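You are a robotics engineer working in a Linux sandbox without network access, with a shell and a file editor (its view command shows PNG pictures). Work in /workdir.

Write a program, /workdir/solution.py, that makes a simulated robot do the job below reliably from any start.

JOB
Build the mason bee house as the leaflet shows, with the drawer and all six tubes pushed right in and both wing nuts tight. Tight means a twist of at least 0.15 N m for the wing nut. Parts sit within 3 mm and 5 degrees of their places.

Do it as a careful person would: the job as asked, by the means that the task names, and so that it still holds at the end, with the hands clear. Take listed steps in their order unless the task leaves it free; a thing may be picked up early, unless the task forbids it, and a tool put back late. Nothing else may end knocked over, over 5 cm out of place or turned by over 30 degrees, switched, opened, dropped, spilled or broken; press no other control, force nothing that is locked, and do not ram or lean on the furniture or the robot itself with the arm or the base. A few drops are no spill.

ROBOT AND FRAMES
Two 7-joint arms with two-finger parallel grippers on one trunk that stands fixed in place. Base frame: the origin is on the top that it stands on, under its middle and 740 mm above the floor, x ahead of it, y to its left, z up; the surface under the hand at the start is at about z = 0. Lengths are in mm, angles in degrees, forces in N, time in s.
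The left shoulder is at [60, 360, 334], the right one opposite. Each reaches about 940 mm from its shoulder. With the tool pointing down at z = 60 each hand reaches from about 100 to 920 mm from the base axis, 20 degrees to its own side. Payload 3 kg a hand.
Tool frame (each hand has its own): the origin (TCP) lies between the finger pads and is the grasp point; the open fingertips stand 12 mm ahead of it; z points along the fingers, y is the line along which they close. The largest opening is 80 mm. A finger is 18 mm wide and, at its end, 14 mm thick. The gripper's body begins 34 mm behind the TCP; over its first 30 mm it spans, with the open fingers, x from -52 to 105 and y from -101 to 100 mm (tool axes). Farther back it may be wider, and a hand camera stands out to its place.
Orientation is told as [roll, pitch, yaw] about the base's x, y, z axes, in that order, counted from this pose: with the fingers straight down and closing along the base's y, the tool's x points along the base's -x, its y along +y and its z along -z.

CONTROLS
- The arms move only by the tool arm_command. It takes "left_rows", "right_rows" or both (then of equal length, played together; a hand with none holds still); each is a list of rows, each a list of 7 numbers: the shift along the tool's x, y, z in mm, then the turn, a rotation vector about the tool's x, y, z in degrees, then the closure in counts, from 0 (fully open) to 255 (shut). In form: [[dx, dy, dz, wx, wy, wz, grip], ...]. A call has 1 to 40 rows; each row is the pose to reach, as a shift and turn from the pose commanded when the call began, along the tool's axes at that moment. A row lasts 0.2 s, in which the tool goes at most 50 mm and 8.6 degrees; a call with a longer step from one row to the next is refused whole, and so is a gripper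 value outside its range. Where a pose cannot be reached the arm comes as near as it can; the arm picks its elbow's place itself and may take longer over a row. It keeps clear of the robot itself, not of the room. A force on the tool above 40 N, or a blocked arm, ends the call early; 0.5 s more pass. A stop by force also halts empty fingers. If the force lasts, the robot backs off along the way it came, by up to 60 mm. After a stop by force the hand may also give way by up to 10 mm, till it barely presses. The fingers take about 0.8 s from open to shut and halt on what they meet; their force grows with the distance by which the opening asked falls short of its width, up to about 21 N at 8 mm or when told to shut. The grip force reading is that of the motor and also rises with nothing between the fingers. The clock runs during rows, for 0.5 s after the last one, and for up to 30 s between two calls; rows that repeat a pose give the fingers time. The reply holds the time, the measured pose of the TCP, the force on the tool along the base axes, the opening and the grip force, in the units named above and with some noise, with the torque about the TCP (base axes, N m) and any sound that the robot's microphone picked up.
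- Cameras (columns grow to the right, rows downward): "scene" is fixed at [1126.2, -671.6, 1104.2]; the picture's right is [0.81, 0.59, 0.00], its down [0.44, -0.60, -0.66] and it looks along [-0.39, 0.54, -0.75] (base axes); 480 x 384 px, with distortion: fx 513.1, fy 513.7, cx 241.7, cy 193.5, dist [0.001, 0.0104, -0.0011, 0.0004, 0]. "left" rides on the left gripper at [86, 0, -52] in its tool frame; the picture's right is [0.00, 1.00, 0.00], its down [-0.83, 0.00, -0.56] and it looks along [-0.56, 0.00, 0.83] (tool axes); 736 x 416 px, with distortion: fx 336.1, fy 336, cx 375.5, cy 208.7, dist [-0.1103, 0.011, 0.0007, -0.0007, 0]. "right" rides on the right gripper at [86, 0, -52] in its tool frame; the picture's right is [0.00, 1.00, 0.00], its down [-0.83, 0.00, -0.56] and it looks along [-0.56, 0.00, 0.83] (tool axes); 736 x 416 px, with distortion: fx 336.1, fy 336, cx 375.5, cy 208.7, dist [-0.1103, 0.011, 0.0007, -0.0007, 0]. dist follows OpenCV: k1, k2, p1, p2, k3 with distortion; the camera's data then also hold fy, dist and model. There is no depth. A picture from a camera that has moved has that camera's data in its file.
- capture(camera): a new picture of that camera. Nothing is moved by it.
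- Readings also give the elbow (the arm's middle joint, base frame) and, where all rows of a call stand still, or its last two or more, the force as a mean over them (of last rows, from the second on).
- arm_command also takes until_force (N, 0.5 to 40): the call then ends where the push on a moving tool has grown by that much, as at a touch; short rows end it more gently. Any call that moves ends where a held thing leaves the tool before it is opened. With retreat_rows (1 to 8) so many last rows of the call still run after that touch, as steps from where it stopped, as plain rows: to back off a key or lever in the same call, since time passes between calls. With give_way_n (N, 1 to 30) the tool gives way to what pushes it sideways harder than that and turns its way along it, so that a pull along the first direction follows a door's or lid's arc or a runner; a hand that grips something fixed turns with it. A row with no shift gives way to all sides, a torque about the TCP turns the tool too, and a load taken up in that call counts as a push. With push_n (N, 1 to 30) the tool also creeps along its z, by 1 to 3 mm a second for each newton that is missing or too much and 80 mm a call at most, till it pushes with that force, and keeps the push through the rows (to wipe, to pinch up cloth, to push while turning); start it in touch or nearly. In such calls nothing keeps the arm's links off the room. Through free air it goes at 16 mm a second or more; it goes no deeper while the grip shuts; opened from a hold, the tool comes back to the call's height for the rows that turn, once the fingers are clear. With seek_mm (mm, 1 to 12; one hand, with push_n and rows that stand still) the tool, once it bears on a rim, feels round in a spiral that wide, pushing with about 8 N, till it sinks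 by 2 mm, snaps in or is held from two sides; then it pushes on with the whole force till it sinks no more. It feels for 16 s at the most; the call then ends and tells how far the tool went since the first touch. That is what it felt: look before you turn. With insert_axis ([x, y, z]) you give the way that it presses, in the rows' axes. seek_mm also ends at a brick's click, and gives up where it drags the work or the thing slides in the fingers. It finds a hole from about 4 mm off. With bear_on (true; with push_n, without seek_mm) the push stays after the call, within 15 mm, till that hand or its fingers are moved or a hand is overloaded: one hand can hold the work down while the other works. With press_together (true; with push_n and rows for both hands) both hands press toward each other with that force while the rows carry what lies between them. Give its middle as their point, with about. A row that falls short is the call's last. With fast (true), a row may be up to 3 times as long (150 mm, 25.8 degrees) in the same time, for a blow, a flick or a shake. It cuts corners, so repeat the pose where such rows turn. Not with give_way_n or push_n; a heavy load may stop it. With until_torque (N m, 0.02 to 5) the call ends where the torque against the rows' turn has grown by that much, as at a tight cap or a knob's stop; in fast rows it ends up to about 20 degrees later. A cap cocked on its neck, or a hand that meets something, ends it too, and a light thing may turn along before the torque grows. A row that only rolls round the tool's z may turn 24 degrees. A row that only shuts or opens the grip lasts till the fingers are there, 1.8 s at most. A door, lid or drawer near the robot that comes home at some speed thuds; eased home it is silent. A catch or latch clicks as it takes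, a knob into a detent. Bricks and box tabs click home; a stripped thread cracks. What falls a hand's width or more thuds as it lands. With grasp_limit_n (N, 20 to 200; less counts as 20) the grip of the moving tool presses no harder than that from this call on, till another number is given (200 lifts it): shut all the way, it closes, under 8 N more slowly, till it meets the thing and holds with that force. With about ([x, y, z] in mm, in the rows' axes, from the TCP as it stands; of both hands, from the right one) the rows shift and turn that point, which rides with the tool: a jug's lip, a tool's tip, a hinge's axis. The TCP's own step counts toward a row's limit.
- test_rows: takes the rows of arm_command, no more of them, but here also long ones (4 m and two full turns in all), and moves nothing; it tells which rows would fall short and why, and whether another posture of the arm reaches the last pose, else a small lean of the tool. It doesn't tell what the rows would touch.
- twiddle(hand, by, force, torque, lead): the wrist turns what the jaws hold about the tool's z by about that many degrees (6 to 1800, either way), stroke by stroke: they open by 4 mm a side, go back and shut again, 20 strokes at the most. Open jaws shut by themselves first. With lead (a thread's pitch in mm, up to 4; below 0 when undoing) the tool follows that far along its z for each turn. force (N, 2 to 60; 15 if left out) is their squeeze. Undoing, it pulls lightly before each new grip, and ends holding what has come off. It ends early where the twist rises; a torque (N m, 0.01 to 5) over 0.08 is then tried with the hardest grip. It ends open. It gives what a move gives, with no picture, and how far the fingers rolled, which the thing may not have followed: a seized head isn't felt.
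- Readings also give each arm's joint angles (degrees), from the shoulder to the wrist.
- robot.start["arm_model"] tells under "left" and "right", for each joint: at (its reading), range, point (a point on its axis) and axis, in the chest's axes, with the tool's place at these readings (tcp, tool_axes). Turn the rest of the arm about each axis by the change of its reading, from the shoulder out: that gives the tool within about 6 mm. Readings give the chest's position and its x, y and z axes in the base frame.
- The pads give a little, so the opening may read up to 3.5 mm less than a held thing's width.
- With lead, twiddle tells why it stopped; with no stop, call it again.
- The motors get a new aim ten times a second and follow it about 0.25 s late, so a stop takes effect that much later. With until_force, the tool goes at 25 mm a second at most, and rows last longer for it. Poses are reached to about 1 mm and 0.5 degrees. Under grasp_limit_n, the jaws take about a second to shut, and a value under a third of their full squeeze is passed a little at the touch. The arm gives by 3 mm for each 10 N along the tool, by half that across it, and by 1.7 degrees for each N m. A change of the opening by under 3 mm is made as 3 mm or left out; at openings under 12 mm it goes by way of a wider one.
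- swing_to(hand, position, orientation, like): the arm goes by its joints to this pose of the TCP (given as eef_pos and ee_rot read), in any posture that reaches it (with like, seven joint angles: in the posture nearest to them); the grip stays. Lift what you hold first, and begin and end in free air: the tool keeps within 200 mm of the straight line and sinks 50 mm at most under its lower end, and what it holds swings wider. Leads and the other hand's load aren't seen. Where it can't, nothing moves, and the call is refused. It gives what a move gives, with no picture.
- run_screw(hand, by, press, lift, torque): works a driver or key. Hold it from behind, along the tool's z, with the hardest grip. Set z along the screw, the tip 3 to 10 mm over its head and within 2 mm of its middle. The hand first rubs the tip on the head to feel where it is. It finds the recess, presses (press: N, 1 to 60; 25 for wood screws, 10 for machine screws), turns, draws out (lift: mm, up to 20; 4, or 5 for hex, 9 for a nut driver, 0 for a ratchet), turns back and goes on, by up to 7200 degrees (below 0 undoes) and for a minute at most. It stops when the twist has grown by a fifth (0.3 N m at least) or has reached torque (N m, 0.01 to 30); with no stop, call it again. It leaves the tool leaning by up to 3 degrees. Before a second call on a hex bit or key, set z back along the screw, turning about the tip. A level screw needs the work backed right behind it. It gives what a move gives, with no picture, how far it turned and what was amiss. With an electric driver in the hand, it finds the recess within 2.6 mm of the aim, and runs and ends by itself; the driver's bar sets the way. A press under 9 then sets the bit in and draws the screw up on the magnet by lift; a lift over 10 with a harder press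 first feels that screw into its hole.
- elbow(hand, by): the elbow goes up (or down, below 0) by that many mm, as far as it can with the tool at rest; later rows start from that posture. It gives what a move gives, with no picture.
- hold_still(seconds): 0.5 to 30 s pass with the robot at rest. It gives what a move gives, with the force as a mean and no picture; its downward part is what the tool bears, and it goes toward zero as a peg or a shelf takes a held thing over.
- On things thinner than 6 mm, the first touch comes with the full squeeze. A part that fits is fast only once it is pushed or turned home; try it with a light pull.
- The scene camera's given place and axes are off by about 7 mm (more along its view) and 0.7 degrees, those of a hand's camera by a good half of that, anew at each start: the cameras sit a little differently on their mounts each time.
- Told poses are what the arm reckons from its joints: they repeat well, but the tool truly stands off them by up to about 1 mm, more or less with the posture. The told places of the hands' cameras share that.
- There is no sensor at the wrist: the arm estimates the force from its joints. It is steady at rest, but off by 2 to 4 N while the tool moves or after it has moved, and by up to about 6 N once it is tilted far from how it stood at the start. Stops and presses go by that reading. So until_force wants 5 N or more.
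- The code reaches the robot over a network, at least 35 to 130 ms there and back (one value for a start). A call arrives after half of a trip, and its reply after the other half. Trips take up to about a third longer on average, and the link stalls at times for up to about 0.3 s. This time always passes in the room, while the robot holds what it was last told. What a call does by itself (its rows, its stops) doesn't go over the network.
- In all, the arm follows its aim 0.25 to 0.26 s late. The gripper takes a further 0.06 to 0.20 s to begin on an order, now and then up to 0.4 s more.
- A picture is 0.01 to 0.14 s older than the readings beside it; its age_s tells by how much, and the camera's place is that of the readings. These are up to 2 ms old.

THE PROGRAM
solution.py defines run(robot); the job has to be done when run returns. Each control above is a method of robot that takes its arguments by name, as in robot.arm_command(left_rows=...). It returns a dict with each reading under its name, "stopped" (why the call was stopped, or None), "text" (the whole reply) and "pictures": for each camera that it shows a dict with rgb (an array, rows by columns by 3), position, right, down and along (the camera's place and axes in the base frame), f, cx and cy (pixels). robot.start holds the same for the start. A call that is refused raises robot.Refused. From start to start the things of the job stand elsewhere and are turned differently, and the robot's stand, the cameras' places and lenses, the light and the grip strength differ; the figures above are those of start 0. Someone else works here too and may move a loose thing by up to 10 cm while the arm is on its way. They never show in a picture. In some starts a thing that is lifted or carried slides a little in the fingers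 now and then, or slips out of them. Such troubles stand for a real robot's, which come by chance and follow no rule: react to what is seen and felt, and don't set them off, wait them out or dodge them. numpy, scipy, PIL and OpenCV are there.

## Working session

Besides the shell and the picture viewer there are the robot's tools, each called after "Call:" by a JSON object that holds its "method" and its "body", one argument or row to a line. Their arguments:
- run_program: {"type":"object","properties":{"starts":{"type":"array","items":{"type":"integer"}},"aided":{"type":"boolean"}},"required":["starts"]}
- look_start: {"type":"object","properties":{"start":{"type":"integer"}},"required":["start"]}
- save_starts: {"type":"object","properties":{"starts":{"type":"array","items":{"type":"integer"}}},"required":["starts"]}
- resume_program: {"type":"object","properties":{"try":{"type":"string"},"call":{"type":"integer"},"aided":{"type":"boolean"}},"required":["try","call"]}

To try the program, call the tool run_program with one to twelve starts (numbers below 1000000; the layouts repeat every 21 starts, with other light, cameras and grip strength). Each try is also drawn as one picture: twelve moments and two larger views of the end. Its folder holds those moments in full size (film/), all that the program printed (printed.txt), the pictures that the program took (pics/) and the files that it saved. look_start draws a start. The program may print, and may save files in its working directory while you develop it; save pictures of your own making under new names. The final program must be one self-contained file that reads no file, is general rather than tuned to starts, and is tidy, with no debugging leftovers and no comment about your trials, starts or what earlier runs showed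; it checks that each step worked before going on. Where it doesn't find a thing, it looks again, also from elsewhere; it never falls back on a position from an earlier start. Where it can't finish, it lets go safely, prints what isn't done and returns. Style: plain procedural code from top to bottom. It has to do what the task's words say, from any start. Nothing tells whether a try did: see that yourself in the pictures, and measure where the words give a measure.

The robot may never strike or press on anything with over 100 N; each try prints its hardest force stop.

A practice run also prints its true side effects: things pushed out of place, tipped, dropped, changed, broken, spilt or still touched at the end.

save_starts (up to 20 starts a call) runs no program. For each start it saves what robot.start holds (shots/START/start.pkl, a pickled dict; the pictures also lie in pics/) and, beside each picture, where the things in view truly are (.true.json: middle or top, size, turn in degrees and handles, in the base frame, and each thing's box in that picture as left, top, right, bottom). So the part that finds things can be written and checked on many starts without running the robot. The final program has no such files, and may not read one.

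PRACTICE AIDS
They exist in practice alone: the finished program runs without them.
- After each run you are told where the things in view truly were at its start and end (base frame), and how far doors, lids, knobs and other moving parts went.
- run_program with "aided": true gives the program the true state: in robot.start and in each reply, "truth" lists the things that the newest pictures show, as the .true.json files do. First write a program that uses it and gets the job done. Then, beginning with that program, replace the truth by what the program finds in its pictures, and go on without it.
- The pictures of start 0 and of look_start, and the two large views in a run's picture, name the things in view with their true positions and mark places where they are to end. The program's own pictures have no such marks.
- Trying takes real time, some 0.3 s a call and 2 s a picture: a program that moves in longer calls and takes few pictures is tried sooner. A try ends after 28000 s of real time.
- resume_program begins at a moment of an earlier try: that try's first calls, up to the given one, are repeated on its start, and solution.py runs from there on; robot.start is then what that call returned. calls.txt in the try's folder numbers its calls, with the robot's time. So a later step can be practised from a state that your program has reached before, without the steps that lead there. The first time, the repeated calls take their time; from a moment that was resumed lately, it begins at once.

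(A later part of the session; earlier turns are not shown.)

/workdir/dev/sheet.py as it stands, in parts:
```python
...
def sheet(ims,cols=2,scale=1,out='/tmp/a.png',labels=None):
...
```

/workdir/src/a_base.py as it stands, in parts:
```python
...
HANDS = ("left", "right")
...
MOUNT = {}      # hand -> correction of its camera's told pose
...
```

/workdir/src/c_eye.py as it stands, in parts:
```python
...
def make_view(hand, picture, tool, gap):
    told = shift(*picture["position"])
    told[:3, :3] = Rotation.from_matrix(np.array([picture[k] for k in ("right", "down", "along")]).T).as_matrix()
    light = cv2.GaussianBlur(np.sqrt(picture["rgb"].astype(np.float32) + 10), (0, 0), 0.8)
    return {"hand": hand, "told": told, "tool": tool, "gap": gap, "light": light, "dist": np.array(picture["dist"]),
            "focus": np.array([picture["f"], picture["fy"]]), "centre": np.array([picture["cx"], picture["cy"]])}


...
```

```bash
cd /workdir; ls; ls src dev runs; wc -l src/*.py dev/*.py; cat src/a_base.py
```

```text
dev
pics
runs
shots
solution.py
src
start0
dev:
base0.py
build.sh
dims.pkl
dims.py
dims2.py
hooks.py
m3.py
m4.py
sheet.py
t_survey.py
vis0.py

runs:
002_start20
004_start0
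005_start15
006_start15
007_start1
007_start12
007_start18
007_start9

src:
a_base.py
b_arm.py
c_eye.py
  214 src/a_base.py
  267 src/b_arm.py
  183 src/c_eye.py
   77 dev/base0.py
   90 dev/dims.py
   10 dev/dims2.py
   20 dev/hooks.py
   24 dev/m3.py
   33 dev/m4.py
   11 dev/sheet.py
   11 dev/t_survey.py
   66 dev/vis0.py
 1006 total
"""Builds the mason bee house: drawer, nest block, six tubes, bird guard, roof and two wing nuts.

Things are found in the hand cameras' pictures by fitting edge models of them. Lengths are in mm,
angles in degrees, and poses are 4 x 4 matrices in the base frame unless said otherwise.
"""
import cv2
import numpy as np
from scipy.spatial.transform import Rotation

HANDS = ("left", "right")
TUBES = tuple(f"tube {i}" for i in range(1, 7))
NUTS = ("nut 1", "nut 2")
BOARDS = ("tube board", "roof board")

ROBOT = {}      # the robot, its arm models and its newest readings
GRIP = {}       # hand -> closure last asked for
MOUNT = {}      # hand -> correction of its camera's told pose
PLACE = {}      # thing -> its pose, as last seen
HELD = {}       # hand -> (thing, its pose in the tool frame)
FITTED = {}     # part that is built in -> its pose in the shell's frame


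# ---------------------------------------------------------------- poses

def shift(x, y, z):
    pose = np.eye(4)
    pose[:3, 3] = x, y, z
    return pose


def turn(x, y, z):
    """The turn by a rotation vector."""
    pose = np.eye(4)
    pose[:3, :3] = cv2.Rodrigues(np.radians(np.array([x, y, z], float)))[0]
    return pose


def flat(x, y, z, yaw):
    return shift(x, y, z) @ turn(0, 0, yaw)


def inverse(pose):
    back = np.eye(4)
    back[:3, :3] = pose[:3, :3].T
    back[:3, 3] = -pose[:3, 3] @ pose[:3, :3]
    return back


def apply(pose, points):
    return np.asarray(points, float) @ pose[:3, :3].T + pose[:3, 3]


def turn_of(pose):
    return np.degrees(cv2.Rodrigues(np.ascontiguousarray(pose[:3, :3]))[0].ravel())


def yaw_of(pose):
    return np.degrees(np.arctan2(pose[1, 0], pose[0, 0]))


def lean_of(pose):
    return np.degrees(np.arccos(np.clip(pose[2, 2], -1, 1)))


def wrap(angle):
    return (angle + 180) % 360 - 180


def apart(a, b):
    """Distance and angle between two poses."""
    step = inverse(a) @ b
    return np.linalg.norm(step[:3, 3]), np.linalg.norm(turn_of(step))


def between(a, b, share):
    step = inverse(a) @ b
    return a @ shift(*step[:3, 3] * share) @ turn(*turn_of(step) * share)


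def raised(pose, by):
    return shift(0, 0, by) @ pose


DOWN = turn(0, 180, 0)


def aimed(heading, lean):
    """The tool's turn with its camera on the heading's side and the fingers leaning that way from straight down."""
    return turn(0, 0, heading + 180) @ turn(0, lean, 0) @ DOWN


# ---------------------------------------------------------------- the things' shapes
# Each stands on z = 0 with its front toward -y. A box is (x0, x1, y0, y1, z0, z1), a ring is
# (middle, axis, radius), and a rod is (middle, axis, radius, half length).

def mirrored(boxes):
    return boxes + [(-b[1], -b[0], *b[2:]) for b in boxes]


def in_boxes(points, boxes):
    return ((points[:, None] > boxes[:, :, 0]) & (points[:, None] < boxes[:, :, 1])).all(2).any(1)


def box_edges(boxes, step):
    """Points on the edges of a body made of boxes, and the edges' directions."""
    points, ways = [np.zeros((0, 3))], [np.zeros((0, 3))]
    for box in boxes:
        for axis in range(3):
            u, v = (axis + 1) % 3, (axis + 2) % 3
            length = box[axis, 1] - box[axis, 0] - 2
            count = int(length // step)
            for corner in np.ndindex(2, 2):
                edge = np.zeros((count, 3))
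                edge[:, axis] = box[axis, 0] + 1 + (np.arange(count) + 0.5) * length / max(count, 1)
                edge[:, u], edge[:, v] = box[u, corner[0]], box[v, corner[1]]
                solid = sum(in_boxes(edge + a * np.eye(3)[u] + b * np.eye(3)[v], boxes).astype(int)
                            for a in (-0.2, 0.2) for b in (-0.2, 0.2))
                points.append(edge[solid % 2 == 1])
                ways.append(np.tile(np.eye(3)[axis], (len(points[-1]), 1)))
    return np.vstack(points), np.vstack(ways)


def ring_edges(middle, axis, radius, count=16):
    angle = np.arange(count) * 2 * np.pi / count
    u, v = np.eye(3)[(axis + 1) % 3], np.eye(3)[(axis + 2) % 3]
    out = np.outer(np.cos(angle), u) + np.outer(np.sin(angle), v)
    return np.array(middle) + radius * out, np.cross(np.eye(3)[axis], out)


def line_edges(corners, step):
    corners = np.array(corners, float)
    points, ways = [], []
    for a, b in zip(corners, corners[1:]):
        length = np.linalg.norm(b - a)
        count = max(1, int(length // step))
        points.append(a + np.outer((np.arange(count) + 0.5) / count, b - a))
        ways.append(np.tile((b - a) / length, (count, 1)))
    return np.vstack(points), np.vstack(ways)


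def skin(boxes, step):
    """Points all over the faces of boxes."""
    points = []
    for box in np.array(boxes, float).reshape(-1, 3, 2):
        grid = np.meshgrid(*[np.linspace(a, b, int(np.ceil((b - a) / step)) + 1) for a, b in box])
        grid = np.stack(grid, -1).reshape(-1, 3)
        points.append(grid[((grid == box[:, 0]) | (grid == box[:, 1])).any(1)])
    return np.vstack(points)


def shape(boxes=(), rings=(), rods=(), lines=(), bulk=(), step=4):
    """Boxes, rings, rods and lines give a thing's edges; boxes and bulk are what takes up room."""
    boxes = np.array(boxes, float).reshape(-1, 3, 2)
    solid = np.vstack([boxes, np.array(bulk, float).reshape(-1, 3, 2)])
    edges = [box_edges(boxes, step)] + [ring_edges(*r) for r in rings] + [line_edges(c, step) for c in lines]
    low, high = solid[:, :, 0].min(0), solid[:, :, 1].max(0)
    return {"boxes": boxes, "solid": solid, "rods": rods, "low": low, "high": high, "middle": (low + high) / 2,
            "points": np.vstack([e[0] for e in edges]), "ways": np.vstack([e[1] for e in edges]),
            "skin": skin(solid, 15)}


HOLES = [(x, -50, z) for z in (18, 48) for x in (-34, 0, 34)]
WING = [(6.5, 0, 2.4), (12, 0, 3.8), (16, 0, 11), (16.7, 0, 13.4), (15.4, 0, 16), (12.8, 0, 17), (10.3, 0, 15.6),
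        (6.2, 0, 9.5)]
SHAPES = {
    "shell": shape(
        boxes=[(-75, 75, 70.5, 82.5, 0, 135), (-61.2, 61.2, -82.5, 70.5, 0, 10), (-61.2, 61.2, -82.5, 70.5, 39, 47),
               (-61.2, 61.2, -38, -32.2, 47, 52)]
        + mirrored([(67.2, 75, -82.5, 70.5, 0, 135), (61.2, 67.2, -82.5, 70.5, 0, 47),
                    (61.2, 67.2, -82.5, -75.5, 47, 135), (61.2, 67.2, -68, 70.5, 47, 135)]),
        bulk=mirrored([(65, 71, -3, 3, 135, 156)])),
    "drawer": shape(
        boxes=[(-59.7, 59.7, -30, -23, 0, 25.6), (-59.7, 59.7, 43.2, 48.4, 0, 23.8), (-54.6, 54.6, -23, 43.2, 0, 4),
               (-7, 7, -48.5, -30, 6.5, 19.5)] + mirrored([(54.6, 59.7, -23, 43.2, 0, 23.8)]), step=3),
    "block": shape(boxes=[(-59.8, 59.8, -50, 50, 0, 66), (-8.9, 8.9, -34.3, 34.3, 66, 83.2)],
                   rings=[(hole, 1, 6.85) for hole in HOLES], step=3),
    "tube": shape(rods=[((0, 0, 0), 1, 6.5, 60)], bulk=[(-6.5, 6.5, -60, 60, -6.5, 6.5)]),
    "guard": shape(boxes=[(-66, 66, -3, 3, 0, 9), (-66, 66, -3, 3, 78, 87)] + mirrored([(57, 66, -3, 3, 9, 78)]), step=3),
    "roof": shape(boxes=[(-90, 90, -95, 95, 0, 10), (-10, 10, -95, 95, 10, 25.5)],
                  rings=[((x, 0, 10), 2, 3.7) for x in (-68, 68)]),
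    "nut": shape(rods=[((0, 0, 4.6), 2, 6.5, 4.6)], lines=[WING, [(-x, y, z) for x, y, z in WING]],
                 bulk=[(-6.5, 6.5, -6.5, 6.5, 0, 9.2), (-16.7, 16.7, -2, 2, 3, 17)], step=1.2),
    "tube board": shape(boxes=[(-105, 105, -155, 155, 0, 7.5)],
                        bulk=[(-96, 96, y - 4, y + 4, 8, 22) for y in (-128, -48)], step=6),
    "roof board": shape(boxes=[(-120, 120, -160, 160, 0, 7.5)], step=6),
    "leaflet": shape(lines=[[(-200, 0, z), (200, 0, z)] for z in (0, 99, 190)]
                     + [[(68, 0, 14), (132, 0, 14), (132, 0, 85), (68, 0, 85), (68, 0, 14)]],
                     bulk=[(-212, 212, 0, 60, 0, 302)], step=6),
}


def kind_of(name):
    return name.rstrip("0123456789 ")


def shape_of(name):
    return SHAPES[kind_of(name)]


def middle_of(name):
    return apply(PLACE[name], shape_of(name)["middle"])


def finger_boxes(gap):
    """The two fingers in the tool frame, as steps from the tips to the gripper's body."""
    steps = [(9, 0, 13.5, -6, 12), (10, 0, 19, -13, -6), (10, 5, 24, -20, -13), (11, 6, 28, -34, -20)]
    boxes = [(-w, w, gap / 2 + a, gap / 2 + b, z0, z1) for w, a, b, z0, z1 in steps]
    return np.array(boxes + [(b[0], b[1], -b[3], -b[2], b[4], b[5]) for b in boxes], float).reshape(-1, 3, 2)


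HAND_SKIN = np.vstack([
    skin([(-19, 19, -102, 102, -108, -34), (-55, -19, -18, 18, -84, -44), (-25, 25, -98, 98, -152, -112)], 11),
    apply(shift(92, 0, -65) @ turn(0, -34, 0), skin([(-14, 14, -15, 15, -13, 13)], 10)),
    line_edges([(25, 0, -88), (80, 0, -68)], 8)[0]])
```

```bash
cd /workdir; cat src/b_arm.py
```

```text
# ---------------------------------------------------------------- reach and clearance

def tool_of(hand):
    now = ROBOT["now"]
    pose = shift(*now[hand + "_eef_pos"])
    pose[:3, :3] = Rotation.from_euler("xyz", now[hand + "_ee_rot"], degrees=True).as_matrix()
    return pose @ DOWN


def joints_of(hand):
    return np.array(ROBOT["now"][hand + "_joint angles"])


def gap_of(hand):
    return ROBOT["now"][hand + "_finger_gap"]


def read_arm(start, hand):
    model = start["arm_model"][hand]
    chest = shift(*start["chest position"])
    chest[:3, :3] = np.array(start["chest axes"]).T
    tool = shift(*model["tcp"])
    tool[:3, :3] = Rotation.from_matrix(np.array(model["tool_axes"]).T).as_matrix()
    axes = np.array(model["axis"]) @ chest[:3, :3].T
    return {"at": np.array(model["at"]), "range": np.array(model["range"]), "tool": chest @ tool,
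            "points": apply(chest, model["point"]), "axes": axes / np.linalg.norm(axes, axis=1)[:, None]}


def forward(hand, joints):
    """The tool's pose, and a point and the axis of each joint."""
    arm = ROBOT[hand]
    spin, move = np.eye(3), np.zeros(3)
    points, axes = np.zeros((7, 3)), np.zeros((7, 3))
    for i, angle in enumerate(np.radians(joints - arm["at"])):
        points[i], axes[i] = spin @ arm["points"][i] + move, spin @ arm["axes"][i]
        spin = spin @ cv2.Rodrigues(arm["axes"][i] * angle)[0]
        move = points[i] - spin @ arm["points"][i]
    pose = shift(*move)
    pose[:3, :3] = spin
    return pose @ arm["tool"], points, axes


def first_guess(hand, pose):
    """The start's posture, with the shoulder and the last joint turned toward the pose."""
    arm = ROBOT[hand]
    joints = arm["at"].copy()
    have, want = arm["tool"][:3, 3] - arm["points"][0], apply(pose, (0, 0, -200)) - arm["points"][0]
    joints[0] += arm["axes"][0][2] * wrap(np.degrees(np.arctan2(want[1], want[0]) - np.arctan2(have[1], have[0])))
    tool, _, axes = forward(hand, joints)
    step = inverse(tool) @ pose
    twist = np.degrees(np.arctan2(step[1, 0] - step[0, 1], step[0, 0] + step[1, 1]))
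    joints[6] += twist * np.sign(axes[6] @ tool[:3, 2])
    return joints


def solve(hand, pose, seed=None, spare=7):
    """Joint angles that reach the pose and keep off their limits, or None. With a seed, those next to it."""
    limits = ROBOT[hand]["range"] + [spare, -spare]
    limits[3, 0] = 40
    joints = first_guess(hand, pose) if seed is None else seed.copy()
    for round_ in range(40):
        if seed is None:
            joints[6] = limits[6].mean() + wrap(joints[6] - limits[6].mean())
        tool, points, axes = forward(hand, joints)
        error = np.r_[(pose[:3, 3] - tool[:3, 3]) / 300, np.radians(turn_of(pose @ inverse(tool)))]
        size = np.linalg.norm(error)
        if size < 0.001 and (seed is not None or round_ > 5):
            return joints if ((joints >= limits[:, 0]) & (joints <= limits[:, 1])).all() else None
        if round_ > 16 and size > 0.04:
            break
        slope = np.vstack([np.cross(axes, tool[:3, 3] - points).T / 300, axes.T])
        undo = slope.T @ np.linalg.inv(slope @ slope.T + 0.001 * np.eye(6))
        step = undo @ error * min(1, 0.5 / max(size, 1e-9))
        if seed is None and round_ < 8:
            wish = np.radians(np.clip(joints, limits[:, 0] + 20, limits[:, 1] - 20) - joints)
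            wish[2] -= np.radians(joints[2])
            step += 0.7 * (wish - undo @ (slope @ wish))
        joints = joints + np.degrees(step) * min(1, 0.6 / max(np.abs(step).max(), 1e-9))
    return None


def arm_balls(hand, joints):
    """Balls that cover the wrist and the forearm, and their radii."""
    tool, points, _ = forward(hand, joints)
    head = apply(tool, [(0, 0, -140), (0, 0, -190), (0, 0, -235)])
    link = [(head[2] + points[4]) / 2] + [points[4] + (points[3] - points[4]) * s for s in np.linspace(0, 1, 7)]
    return np.vstack([head, link]), np.array([50, 52, 55, 62] + [78] * 7, float)


def body_balls(hand, joints):
    """Balls that cover a whole arm with its hand, and their radii."""
    tool, points, _ = forward(hand, joints)
    balls, radii = arm_balls(hand, joints)
    palm = apply(tool, [(0, -70, -70), (0, 0, -70), (0, 70, -70), (90, 0, -65), (0, 0, -10)])
    upper = [points[0] + (points[2] - points[0]) * s for s in (0, 0.5, 1)]
    post = [points[0] - (0, 0, down) for down in (100, 200, 300)]
    return np.vstack([balls, palm, upper, post]), np.r_[radii, 55, 58, 55, 28, 45, 105, 85, 85, 80, 75, 85]


def distances(points, skip=()):
    """How far each point is from the nearest thing that stands about, up to 120 mm."""
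    nearest = np.full(len(points), 120.0)
    for name, pose in PLACE.items():
        if name in skip:
            continue
        model = shape_of(name)
        local = apply(inverse(pose), points)
        close = (np.maximum(model["low"] - local, local - model["high"]).max(1) < nearest).nonzero()[0]
        if len(close):
            out = np.maximum(model["solid"][:, :, 0] - local[close, None], local[close, None] - model["solid"][:, :, 1])
            nearest[close] = np.minimum(nearest[close], np.linalg.norm(np.maximum(out, 0), axis=2).min(1))
    return nearest


def hand_room(pose, gap, touch=()):
    """The room round the gripper. The fingers may come near the table and the things named in touch."""
    body, fingers = apply(pose, HAND_SKIN), apply(pose, skin(finger_boxes(gap), 10))
    return min(distances(body).min(), body[:, 2].min(), distances(fingers, (*touch, *BOARDS)).min() + 3,
               fingers[:, 2].min() + 10)


def arm_room(hand, joints):
    """The room between this arm and the things, the table and the other arm."""
    balls, radii = arm_balls(hand, joints)
    mine, my_radii = body_balls(hand, joints)
    others, their_radii = body_balls(other(hand), joints_of(other(hand)))
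    spans = np.linalg.norm(mine[:, None] - others, axis=2) - my_radii[:, None] - their_radii
    return min((np.minimum(distances(balls), balls[:, 2]) - radii).min(), spans.min())


def load_room(name, pose, touch=()):
    return distances(apply(pose, shape_of(name)["skin"]), (name, *touch)).min()


def other(hand):
    return HANDS[1 - HANDS.index(hand)]


def posture(hand, poses, gap, touch=(), room=6):
    """The joint angles at the first of some poses, if the arm can pass through them all with room to spare."""
    if any(hand_room(pose, gap, touch) < room for pose in poses):
        return None
    first = joints = None
    for pose in poses:
        joints = solve(hand, pose, joints)
        if joints is None or arm_room(hand, joints) < 5:
            return None
        first = joints if first is None else first
    return first


# ---------------------------------------------------------------- moving

def order(control, **arguments):
    """Calls a control, keeps its readings, and tells whether it ran to its end."""
    ROBOT["now"] = getattr(ROBOT["robot"], control)(**arguments)
    return not ROBOT["now"]["stopped"]


def play(hand, poses, **options):
    base = tool_of(hand)
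    count = 40 if max(apart(base, pose)[1] for pose in poses) < 150 else 18
    for first in range(0, len(poses), count):
        steps = [inverse(base) @ pose for pose in poses[first:first + count]]
        rows = [[*map(float, np.r_[step[:3, 3], turn_of(step)]), GRIP[hand]] for step in steps]
        if not order("arm_command", **{hand + "_rows": rows}, **options):
            return False
        base = base @ steps[-1]
    return True


def eased(count):
    """Shares of a way that begin and end at half speed."""
    steps = np.minimum(np.minimum(np.arange(count) + 1, count - np.arange(count)), 2)
    return np.cumsum(steps) / steps.sum()


def glide(hand, goal, step=30, **options):
    """Goes straight to a pose, by so many mm a row at most."""
    start = tool_of(hand)
    length, angle = apart(start, goal)
    rows = max(length / step, angle / 7)
    return play(hand, [between(start, goal, s) for s in eased(int(np.ceil(rows)) + (rows > 0.5))], **options)


def settle(hand, goal, step=10):
    """Goes to a pose in free air and takes out what is left of the arm's lag."""
    for _ in range(3):
        length, angle = apart(tool_of(hand), goal)
        if length < 0.2 and angle < 0.15:
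            break
        if not glide(hand, goal, step):
            return False
        order("hold_still", seconds=0.5)
    return True


def open_to(hand, gap):
    GRIP[hand] = int(round(255 * (1 - gap / 80)))
    order("arm_command", **{hand + "_rows": [[0, 0, 0, 0, 0, 0, GRIP[hand]]]})


def way_room(hand, stops):
    """The least room along a way given by its joint angles, for the hand, the arm and what is carried."""
    room = 120.0
    for joints in stops:
        tool = forward(hand, joints)[0]
        room = min(room, hand_room(tool, gap_of(hand)), arm_room(hand, joints) + 15)
        if hand in HELD:
            name, grasp = HELD[hand]
            points = apply(tool @ grasp, shape_of(name)["skin"])
            room = min(room, distances(points).min(), points[:, 2].min())
    return room


def follow(hand, start, goal, joints):
    """The joint angles along a straight way, or None if the arm can't follow it."""
    length, angle = apart(start, goal)
    stops = []
    for share in np.linspace(0, 1, int(max(length / 25, angle / 10)) + 2):
        joints = solve(hand, between(start, goal, share), joints, spare=3)
        if joints is None:
            return None
        stops.append(joints)
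    return stops


def swing(hand, pose, joints):
    angles = Rotation.from_matrix((pose @ inverse(DOWN))[:3, :3]).as_euler("xyz", degrees=True)
    try:
        return order("swing_to", hand=hand, position=pose[:3, 3].tolist(), orientation=angles.tolist(),
                     like=joints.tolist())
    except ROBOT["robot"].Refused:
        start = joints_of(hand)
        count = int(np.abs(joints - start).sum() / 6) + 3
        return play(hand, [forward(hand, start + (joints - start) * s)[0] for s in eased(count)]) and glide(hand, pose)


def travel(hand, goal, joints=None):
    """Takes the hand to a pose by a clear way: straight if it can, else up, across and down."""
    joints = solve(hand, goal) if joints is None else joints
    if joints is None:
        return False
    start, now = tool_of(hand), joints_of(hand)
    need = min(20, way_room(hand, [now]) - 1, way_room(hand, [joints]) - 1)
    stops = follow(hand, start, goal, now)
    if stops and np.abs(stops[-1] - joints).max() < 12 and way_room(hand, stops) >= need:
        return glide(hand, goal)
    for height in (0, 130, 180, 230, 280, 340, 400):
        first, last = raised(start, max(0, height - start[2, 3])), raised(goal, max(0, height - goal[2, 3]))
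        up, down = follow(hand, start, first, now), follow(hand, goal, last, joints)
        if not up or not down or way_room(hand, up + down) < need:
            continue
        count = int(np.abs(down[-1] - up[-1]).max() / 5) + 3
        if way_room(hand, np.linspace(up[-1], down[-1], count)) < 25:
            continue
        return ((first[2, 3] <= start[2, 3] or glide(hand, first)) and swing(hand, last, down[-1])
                and (last[2, 3] <= goal[2, 3] or glide(hand, goal)))
    return False


def park(hand):
    side = 1 if hand == "left" else -1
    goal = shift(440, 400 * side, 400) @ DOWN
    return apart(tool_of(hand), goal)[0] < 10 or travel(hand, goal)
```

```bash
cd /workdir; cat src/c_eye.py; cat dev/hooks.py dev/t_survey.py dev/sheet.py dev/build.sh
```

```text
# ---------------------------------------------------------------- pictures and edge fitting

CAMERA = shift(86, 0, -52)
CAMERA[:3, :3] = np.array([[0, 1, 0], [-0.8265, 0, -0.5629], [-0.5629, 0, 0.8265]]).T


def look(hand):
    """A picture of the hand's camera, with all that is needed to measure in it."""
    order("hold_still", seconds=0.5)
    picture = ROBOT["robot"].capture(camera=hand)["pictures"][hand]
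    return make_view(hand, picture, tool_of(hand), gap_of(hand))


def make_view(hand, picture, tool, gap):
    told = shift(*picture["position"])
    told[:3, :3] = Rotation.from_matrix(np.array([picture[k] for k in ("right", "down", "along")]).T).as_matrix()
    light = cv2.GaussianBlur(np.sqrt(picture["rgb"].astype(np.float32) + 10), (0, 0), 0.8)
    return {"hand": hand, "told": told, "tool": tool, "gap": gap, "light": light, "dist": np.array(picture["dist"]),
            "focus": np.array([picture["f"], picture["fy"]]), "centre": np.array([picture["cx"], picture["cy"]])}


def camera_of(view):
    return view["told"] @ MOUNT[view["hand"]]


def project(view, points):
    """The pixels at which points show. Those behind the camera or far aside fall outside the picture."""
    local = apply(inverse(camera_of(view)), points)
    x, y = np.moveaxis(local[..., :2] / np.maximum(local[..., 2:], 1e-3), -1, 0)
    k1, k2, p1, p2, k3 = view["dist"]
    r = np.minimum(x * x + y * y, 3)
    scale = 1 + r * (k1 + r * (k2 + r * k3))
    bent = [x * scale + 2 * p1 * x * y + p2 * (r + 2 * x * x), y * scale + p1 * (r + 2 * y * y) + 2 * p2 * x * y]
    return np.clip(np.stack(bent, -1) * view["focus"] + view["centre"], -1e4, 1e4)


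def sample(image, pixels):
    pixels = pixels.astype(np.float32)
    return cv2.remap(image, pixels[..., 0], pixels[..., 1], cv2.INTER_LINEAR, borderMode=cv2.BORDER_REPLICATE)


def in_picture(view, pixels, margin=4):
    return ((pixels > margin) & (pixels < np.array(view["light"].shape[1::-1]) - 1 - margin)).all(-1)


def hidden(points, eye, boxes, grow):
    """Which points the boxes hide from the eye."""
    way = eye - points
    way[np.abs(way) < 1e-9] = 1e-9
    a = (boxes[:, :, 0] - grow - points[:, None]) / way[:, None]
    b = (boxes[:, :, 1] + grow - points[:, None]) / way[:, None]
    enter, leave = np.minimum(a, b).max(2), np.maximum(a, b).min(2)
    return ((enter < leave) & (leave > 0) & (enter < 1)).any(1)


def own_edges(model, eye):
    """The edge points and directions that a shape shows to an eye, in the shape's frame."""
    points, ways = [model["points"]], [model["ways"]]
    for middle, axis, radius, half in model["rods"]:
        along, sight = np.eye(3)[axis], eye - middle
        out = sight - along * sight[axis]
        near = min(radius / np.linalg.norm(out), 1)
        out /= np.linalg.norm(out)
        for side in (-1, 1):
            rim = middle + radius * (near * out + side * np.sqrt(1 - near ** 2) * np.cross(along, out))
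            flank = line_edges([rim - along * (half - 1), rim + along * (half - 1)], min(3, half / 3))
            ring, ring_ways = ring_edges(middle + side * half * along, axis, radius, 28)
            shown = ((ring - middle) @ out > near * radius) | (side * sight[axis] > half)
            points += [flank[0], ring[shown]]
            ways += [flank[1], ring_ways[shown]]
    points, ways = np.vstack(points), np.vstack(ways)
    shown = ~hidden(points, eye, model["boxes"], -0.15)
    return points[shown], ways[shown]


def shown_edges(view, name, pose):
    """The edge points and directions of a thing at a pose that neither the fingers nor other things hide."""
    eye = camera_of(view)[:3, 3]
    points, ways = own_edges(shape_of(name), apply(inverse(pose), eye))
    points, ways = apply(pose, points), ways @ pose[:3, :3].T
    shown = in_picture(view, project(view, points))
    points, ways = points[shown], ways[shown]
    covers = [(view["tool"], finger_boxes(view["gap"]), 0.8)]
    covers += [(at, shape_of(n)["solid"], -0.4) for n, at in PLACE.items() if n != name and n not in BOARDS]
    covers += [(view["tool"] @ grasp, shape_of(n)["solid"], 0.5) for hand, (n, grasp) in HELD.items()
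               if n != name and hand == view["hand"]]
    for at, boxes, grow in covers:
        shown = ~hidden(apply(inverse(at), points), apply(inverse(at), eye), boxes, grow)
        points, ways = points[shown], ways[shown]
    return points, ways


def match_edges(view, name, pose, reach):
    """For each shown edge point: how far off the picture's edge lies, how strong it is, and that offset's slope."""
    points, ways = shown_edges(view, name, pose)
    pixels = project(view, points)
    along = project(view, points + ways) - pixels
    length = np.linalg.norm(along, axis=1)
    keep = length > 0.25
    if keep.sum() < 4:
        return np.zeros((0, 3)), np.zeros(0), np.zeros(0), np.zeros((0, 3))
    points, pixels, along = points[keep], pixels[keep], along[keep] / length[keep, None]
    across = np.c_[-along[:, 1], along[:, 0]]
    steps = np.arange(-reach - 1.5, reach + 1.6, 0.5)
    cuts = pixels[:, None] + steps[:, None] * across[:, None]
    profile = sum(sample(view["light"], cuts + a * along[:, None]) for a in (-1.5, 0, 1.5))
    contrast = 2 * np.linalg.norm(profile[:, 2:] - profile[:, :-2], axis=2) / profile.mean((1, 2))[:, None]
    steps = steps[1:-1]
    peak = (contrast[:, 1:-1] >= contrast[:, 2:]) & (contrast[:, 1:-1] > contrast[:, :-2])
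    merit = peak * np.sqrt(contrast[:, 1:-1]) * np.exp(-0.7 * (steps[1:-1] / reach) ** 2)
    best, row = merit.argmax(1) + 1, np.arange(len(points))
    a, b, c = contrast[row, best - 1], contrast[row, best], contrast[row, best + 1]
    offset = steps[best] + 0.5 * np.clip(0.5 * (a - c) / np.minimum(a - 2 * b + c, -1e-9), -1, 1)
    slope = np.stack([((project(view, points + 0.1 * e) - pixels) * across).sum(1) / 0.1 for e in np.eye(3)], 1)
    return points, offset, np.where(merit.max(1) > 0, b, 0), slope


def leverage(points, slope, pose):
    """How shifts and turns of a frame, along its own axes, move edge points across the picture."""
    return np.hstack([slope @ pose[:3, :3], np.radians(np.cross(points - pose[:3, 3], slope)) @ pose[:3, :3]])


def adjust(views, poses, freedom, reaches, cameras=()):
    """Moves things, and the named hands' cameras on their mounts, till their edges meet those in the pictures.

    freedom tells how far each of a thing's three shifts and three turns may be expected to be off.
    """
    names, poses = list(poses), dict(poses)
    stiffness = 1 / np.r_[np.tile(freedom, len(names)), np.tile([3, 3, 3, 0.4, 0.4, 0.4], len(cameras))] ** 2
    total = np.zeros(len(stiffness))
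    for reach in reaches:
        slopes, offsets, weights = [], [], []
        for view in views:
            for i, name in enumerate(names):
                points, offset, contrast, slope = match_edges(view, name, poses[name], reach)
                rows = np.zeros((len(points), len(total)))
                rows[:, 6 * i:6 * i + 6] = leverage(points, slope, poses[name] @ shift(*shape_of(name)["middle"]))
                if view["hand"] in cameras:
                    k = 6 * (len(names) + cameras.index(view["hand"]))
                    rows[:, k:k + 6] = -leverage(points, slope, camera_of(view))
                slopes.append(rows)
                offsets.append(offset)
                weights.append(np.clip((contrast - 0.02) / 0.13, 0, 1))
        slopes, offsets, weights = np.vstack(slopes), np.concatenate(offsets), np.concatenate(weights)
        step = np.zeros(len(total))
        for scale in np.geomspace(reach / 2, max(0.5, reach / 6), 5):
            trust = weights / (1 + ((offsets - slopes @ step) / scale) ** 2)
            step = np.linalg.solve(slopes.T @ (slopes * trust[:, None]) + np.diag(stiffness),
                                   slopes.T @ (trust * offsets) - stiffness * total)
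        total += step
        moves = [shift(*s[:3]) @ turn(*s[3:]) for s in step.reshape(-1, 6)]
        for name, move in zip(names, moves):
            middle = shift(*shape_of(name)["middle"])
            poses[name] = poses[name] @ middle @ move @ inverse(middle)
        for hand, move in zip(cameras, moves[len(names):]):
            MOUNT[hand] = MOUNT[hand] @ move
    return poses


def agreement(views, name, pose):
    """The share of a thing's shown edge points that lie on an edge of the pictures; 0 if hardly any show."""
    met = [(np.abs(offset) < 1.1) * np.clip(contrast / 0.08, 0, 1) * (contrast > 0.03)
           for _, offset, contrast, _ in (match_edges(view, name, pose, 3) for view in views)]
    met = np.concatenate(met)
    return met.mean() if len(met) > 25 else 0.0


STANDING = (10, 10, 0.3, 0.1, 0.1, 10)
LOOSE = (10, 10, 5, 5, 5, 10)


def fit(views, name, pose, freedom=STANDING, reaches=(8, 5, 3, 2, 2)):
    pose = adjust(views, {name: pose}, freedom, reaches)[name]
    return pose, agreement(views, name, pose)


def view_pose(turned, target, distance):
    """The tool's pose, turned like the one given, that has the target a little above the middle of its picture."""
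    pose = turned.copy()
    pose[:3, 3] = target - turned[:3, :3] @ apply(CAMERA, (0, -0.12 * distance, distance))
    return pose

import pickle, time
LOG=[]
_make_view=make_view
def make_view(hand,picture,tool,gap):
    LOG.append(dict(hand=hand,picture=picture,tool=tool,gap=gap,place={k:v.copy() for k,v in PLACE.items()},held=dict(HELD),mount=dict(MOUNT),t=ROBOT['now']['time_s']))
    v=_make_view(hand,picture,tool,gap); v['id']=len(LOG)-1
    return v
def dump():
    for l in LOG:
        if 'rgb' in l['picture']:
            l['picture']=dict(l['picture']); l['png']=cv2.imencode('.png',l['picture'].pop('rgb'))[1]
    pickle.dump(LOG,open('log.pkl','wb'))
def begin0(robot):
    ROBOT.update(robot=robot,now=robot.start)
    for h in HANDS: ROBOT[h]=read_arm(robot.start,h); GRIP[h]=0; MOUNT[h]=np.eye(4)
def show(p): return f"({p[0,3]:.1f},{p[1,3]:.1f},{p[2,3]:.1f}|{' '.join(f'{a:.1f}' for a in Rotation.from_matrix(p[:3,:3]).as_euler('xyz',degrees=True))})"
def brief(h,tag=''):
    r=ROBOT['now']
    print(tag,r[h+'_eef_pos'],r[h+'_ee_rot'],'F',r[h+'_ft_force'],'T',r[h+'_wrist_torque'],'gap',r[h+'_finger_gap'],r[h+'_grip_force'],[l[:150] for l in r['text'].split('\n') if not l.startswith(('left','right','chest','time','stops so'))])
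def run(robot):
    begin0(robot)
    for h in HANDS: print(park(h))
    for h,s in zip(HANDS,(1,-1)):
        for x,y,heading in ((470,230,0),(480,200,-90),(480,170,90)):
            pose=aimed(heading*s+180,24); pose[:3,3]=np.array([x,y*s,440])-pose[:3,:3]@CAMERA[:3,3]
            q=solve(h,pose)
            ok=travel(h,pose); v=look(h)
            print(ok,np.round(q),joints_of(h),np.round(apart(tool_of(h),pose),2))
        park(h)
    dump()
import sys,pickle,numpy as np
from PIL import Image,ImageDraw
def sheet(ims,cols=2,scale=1,out='/tmp/a.png',labels=None):
    ims=[Image.fromarray(np.asarray(i)) if not isinstance(i,Image.Image) else i for i in ims]
    w=int(max(i.size[0] for i in ims)*scale);h=int(max(i.size[1] for i in ims)*scale)
    W=Image.new('RGB',(w*cols,h*((len(ims)+cols-1)//cols)))
    for k,i in enumerate(ims):
        i=i.resize((int(i.size[0]*scale),int(i.size[1]*scale)),Image.LANCZOS)
        ImageDraw.Draw(i).text((3,3),str(labels[k] if labels else k),fill=(255,255,0))
        W.paste(i,((k%cols)*w,(k//cols)*h))
    W.save(out)
#!/bin/bash
# usage: build.sh [tail files]
cd /workdir; cat src/[a-z]_*.py "$@" > solution.py; python3 -c "import ast;ast.parse(open('solution.py').read())"
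```

```bash
cd /workdir; cat > dev/lib.py <<'EOF'
import sys,pickle,glob,json,time
sys.path.insert(0,'/workdir/dev')
from sheet import sheet
for f in sorted(glob.glob('/workdir/src/[a-z]_*.py')): exec(compile(open(f).read(),f,'exec'))
def load(run):
    L=pickle.load(open(f'/workdir/runs/{run}/log.pkl','rb'))
    for l in L:
        l['picture']['rgb']=cv2.imdecode(l['png'],1)
    return L
def views_of(L):
    out=[]
    for l in L:
        v=make_view(l['hand'],l['picture'],l['tool'],l['gap']); v['rgb']=l['picture']['rgb']; out.append(v)
    return out
for h in HANDS: MOUNT[h]=np.eye(4)
def show(p): return f"({p[0,3]:.1f},{p[1,3]:.1f},{p[2,3]:.1f}|{' '.join(f'{a:.1f}' for a in Rotation.from_matrix(p[:3,:3]).as_euler('xyz',degrees=True))})"
EOF
python3 - <<'EOF'
exec(open('/workdir/dev/lib.py').read())
L=load('007_start1'); sheet([l['picture']['rgb'] for l in L],2,1)
EOF
ls runs/007_start1 shots/1 shots/1/pics; cat shots/1/pics/000_scene.true.json | head -60
```

```text
runs/007_start1:
calls.txt
film
film.png
log.pkl
pics
printed.txt
solution.py

shots/1:
pics
start.pkl

shots/1/pics:
000_left.json
000_left.png
000_left.true.json
000_right.json
000_right.png
000_right.true.json
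000_scene.json
000_scene.png
000_scene.true.json
{"time_s": 0.0, "things": [{"name": "bee house shell", "centre": [542.0, 73.0, 78.0], "size": [150.0, 165.0, 156.0], "yaw": -100.0, "tilt": 0, "foot_top_z": [0.0, 156.0], "box": [205, 160, 294, 251]}, {"name": "cocoon drawer", "centre": [612.0, 286.0, 21.0], "size": [120.0, 100.0, 26.0], "yaw": -62.0, "tilt": 0, "foot_top_z": [8.0, 34.0], "box": [249, 257, 315, 307]}, {"name": "nest block", "centre": [400.0, -210.0, 50.0], "size": [120.0, 100.0, 84.0], "yaw": 161.0, "tilt": 0, "foot_top_z": [8.0, 92.0], "box": [206, 135, 251, 172]}, {"name": "nest tube", "centre": [633.0, -255.0, 22.0], "size": [13.0, 120.0, 13.0], "yaw": 90.0, "tilt": 0, "foot_top_z": [16.0, 29.0], "box": [138, 168, 175, 185]}, {"name": "nest tube", "centre": [633.0, -223.0, 22.0], "size": [13.0, 120.0, 13.0], "yaw": 90.0, "tilt": 0, "foot_top_z": [16.0, 29.0], "box": [143, 172, 181, 189]}, {"name": "nest tube", "centre": [633.0, -191.0, 22.0], "size": [13.0, 120.0, 13.0], "yaw": 90.0, "tilt": 0, "foot_top_z": [16.0, 29.0], "box": [148, 177, 186, 194]}, {"name": "nest tube", "centre": [633.0, -159.0, 22.0], "size": [13.0, 120.0, 13.0], "yaw": 90.0, "tilt": 0, "foot_top_z": [16.0, 29.0], "box": [154, 181, 192, 199]}, {"name": "nest tube", "centre": [633.0, -127.0, 22.0], "size": [13.0, 120.0, 13.0], "yaw": 90.0, "tilt": 0, "foot_top_z": [16.0, 29.0], "box": [158, 186, 198, 205]}, {"name": "nest tube", "centre": [633.0, -95.0, 22.0], "size": [13.0, 120.0, 13.0], "yaw": 90.0, "tilt": 0, "foot_top_z": [16.0, 29.0], "box": [164, 191, 204, 210]}, {"name": "bird guard", "centre": [590.0, 402.0, 52.0], "size": [132.0, 6.0, 87.0], "yaw": 179.0, "tilt": 0, "foot_top_z": [8.0, 95.0], "box": [305, 266, 359, 328]}, {"name": "bee house roof", "centre": [411.0, 357.0, 22.0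], "size": [180.0, 190.0, 28.0], "yaw": -3.0, "tilt": 0, "foot_top_z": [8.0, 36.0], "box": [311, 223, 428, 305]}, {"name": "wing nut", "centre": [508.0, -59.0, 7.0], "size": [33.0, 14.0, 17.0], "yaw": 80.0, "tilt": 90, "foot_top_z": [-5.0, 18.0]}, {"name": "bee roof board", "centre": [538.0, 303.0, 13.0], "size": [240.0, 320.0, 26.0], "yaw": 89.0, "tilt": 0, "foot_top_z": [0.0, 26.0], "box": [224, 220, 366, 348]}, {"name": "nest tube board", "centre": [545.0, -175.0, 11.0], "size": [210.0, 310.0, 22.0], "yaw": 90.0, "tilt": 0, "foot_top_z": [0.0, 22.0], "box": [134, 159, 213, 219]}]}
```

View /tmp/a.png

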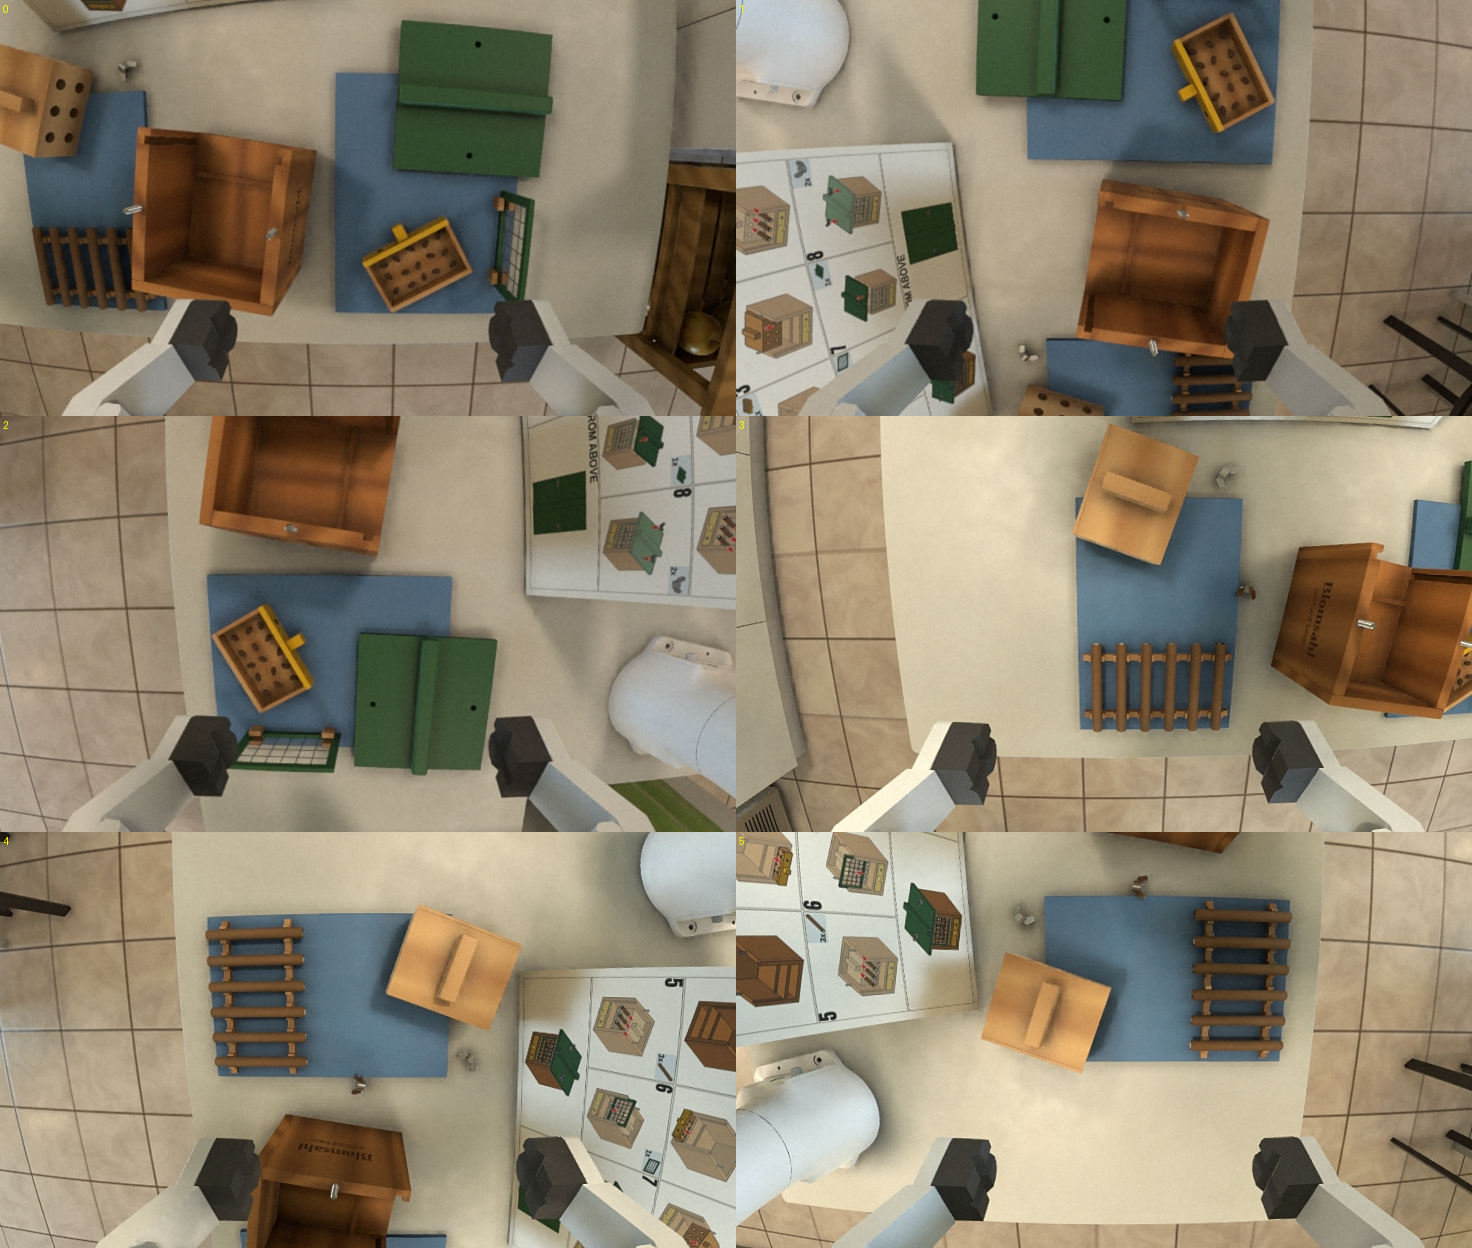

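```bash
cd /workdir; python3 - <<'EOF'
exec(open('/workdir/dev/lib.py').read())
ims=[]
for r in (18,9,12):
    L=load(f'007_start{r}'); ims+=[L[i]['picture']['rgb'] for i in (0,1,3,4)]
sheet(ims,3,0.7)
EOF
```

```text
(no output)
```

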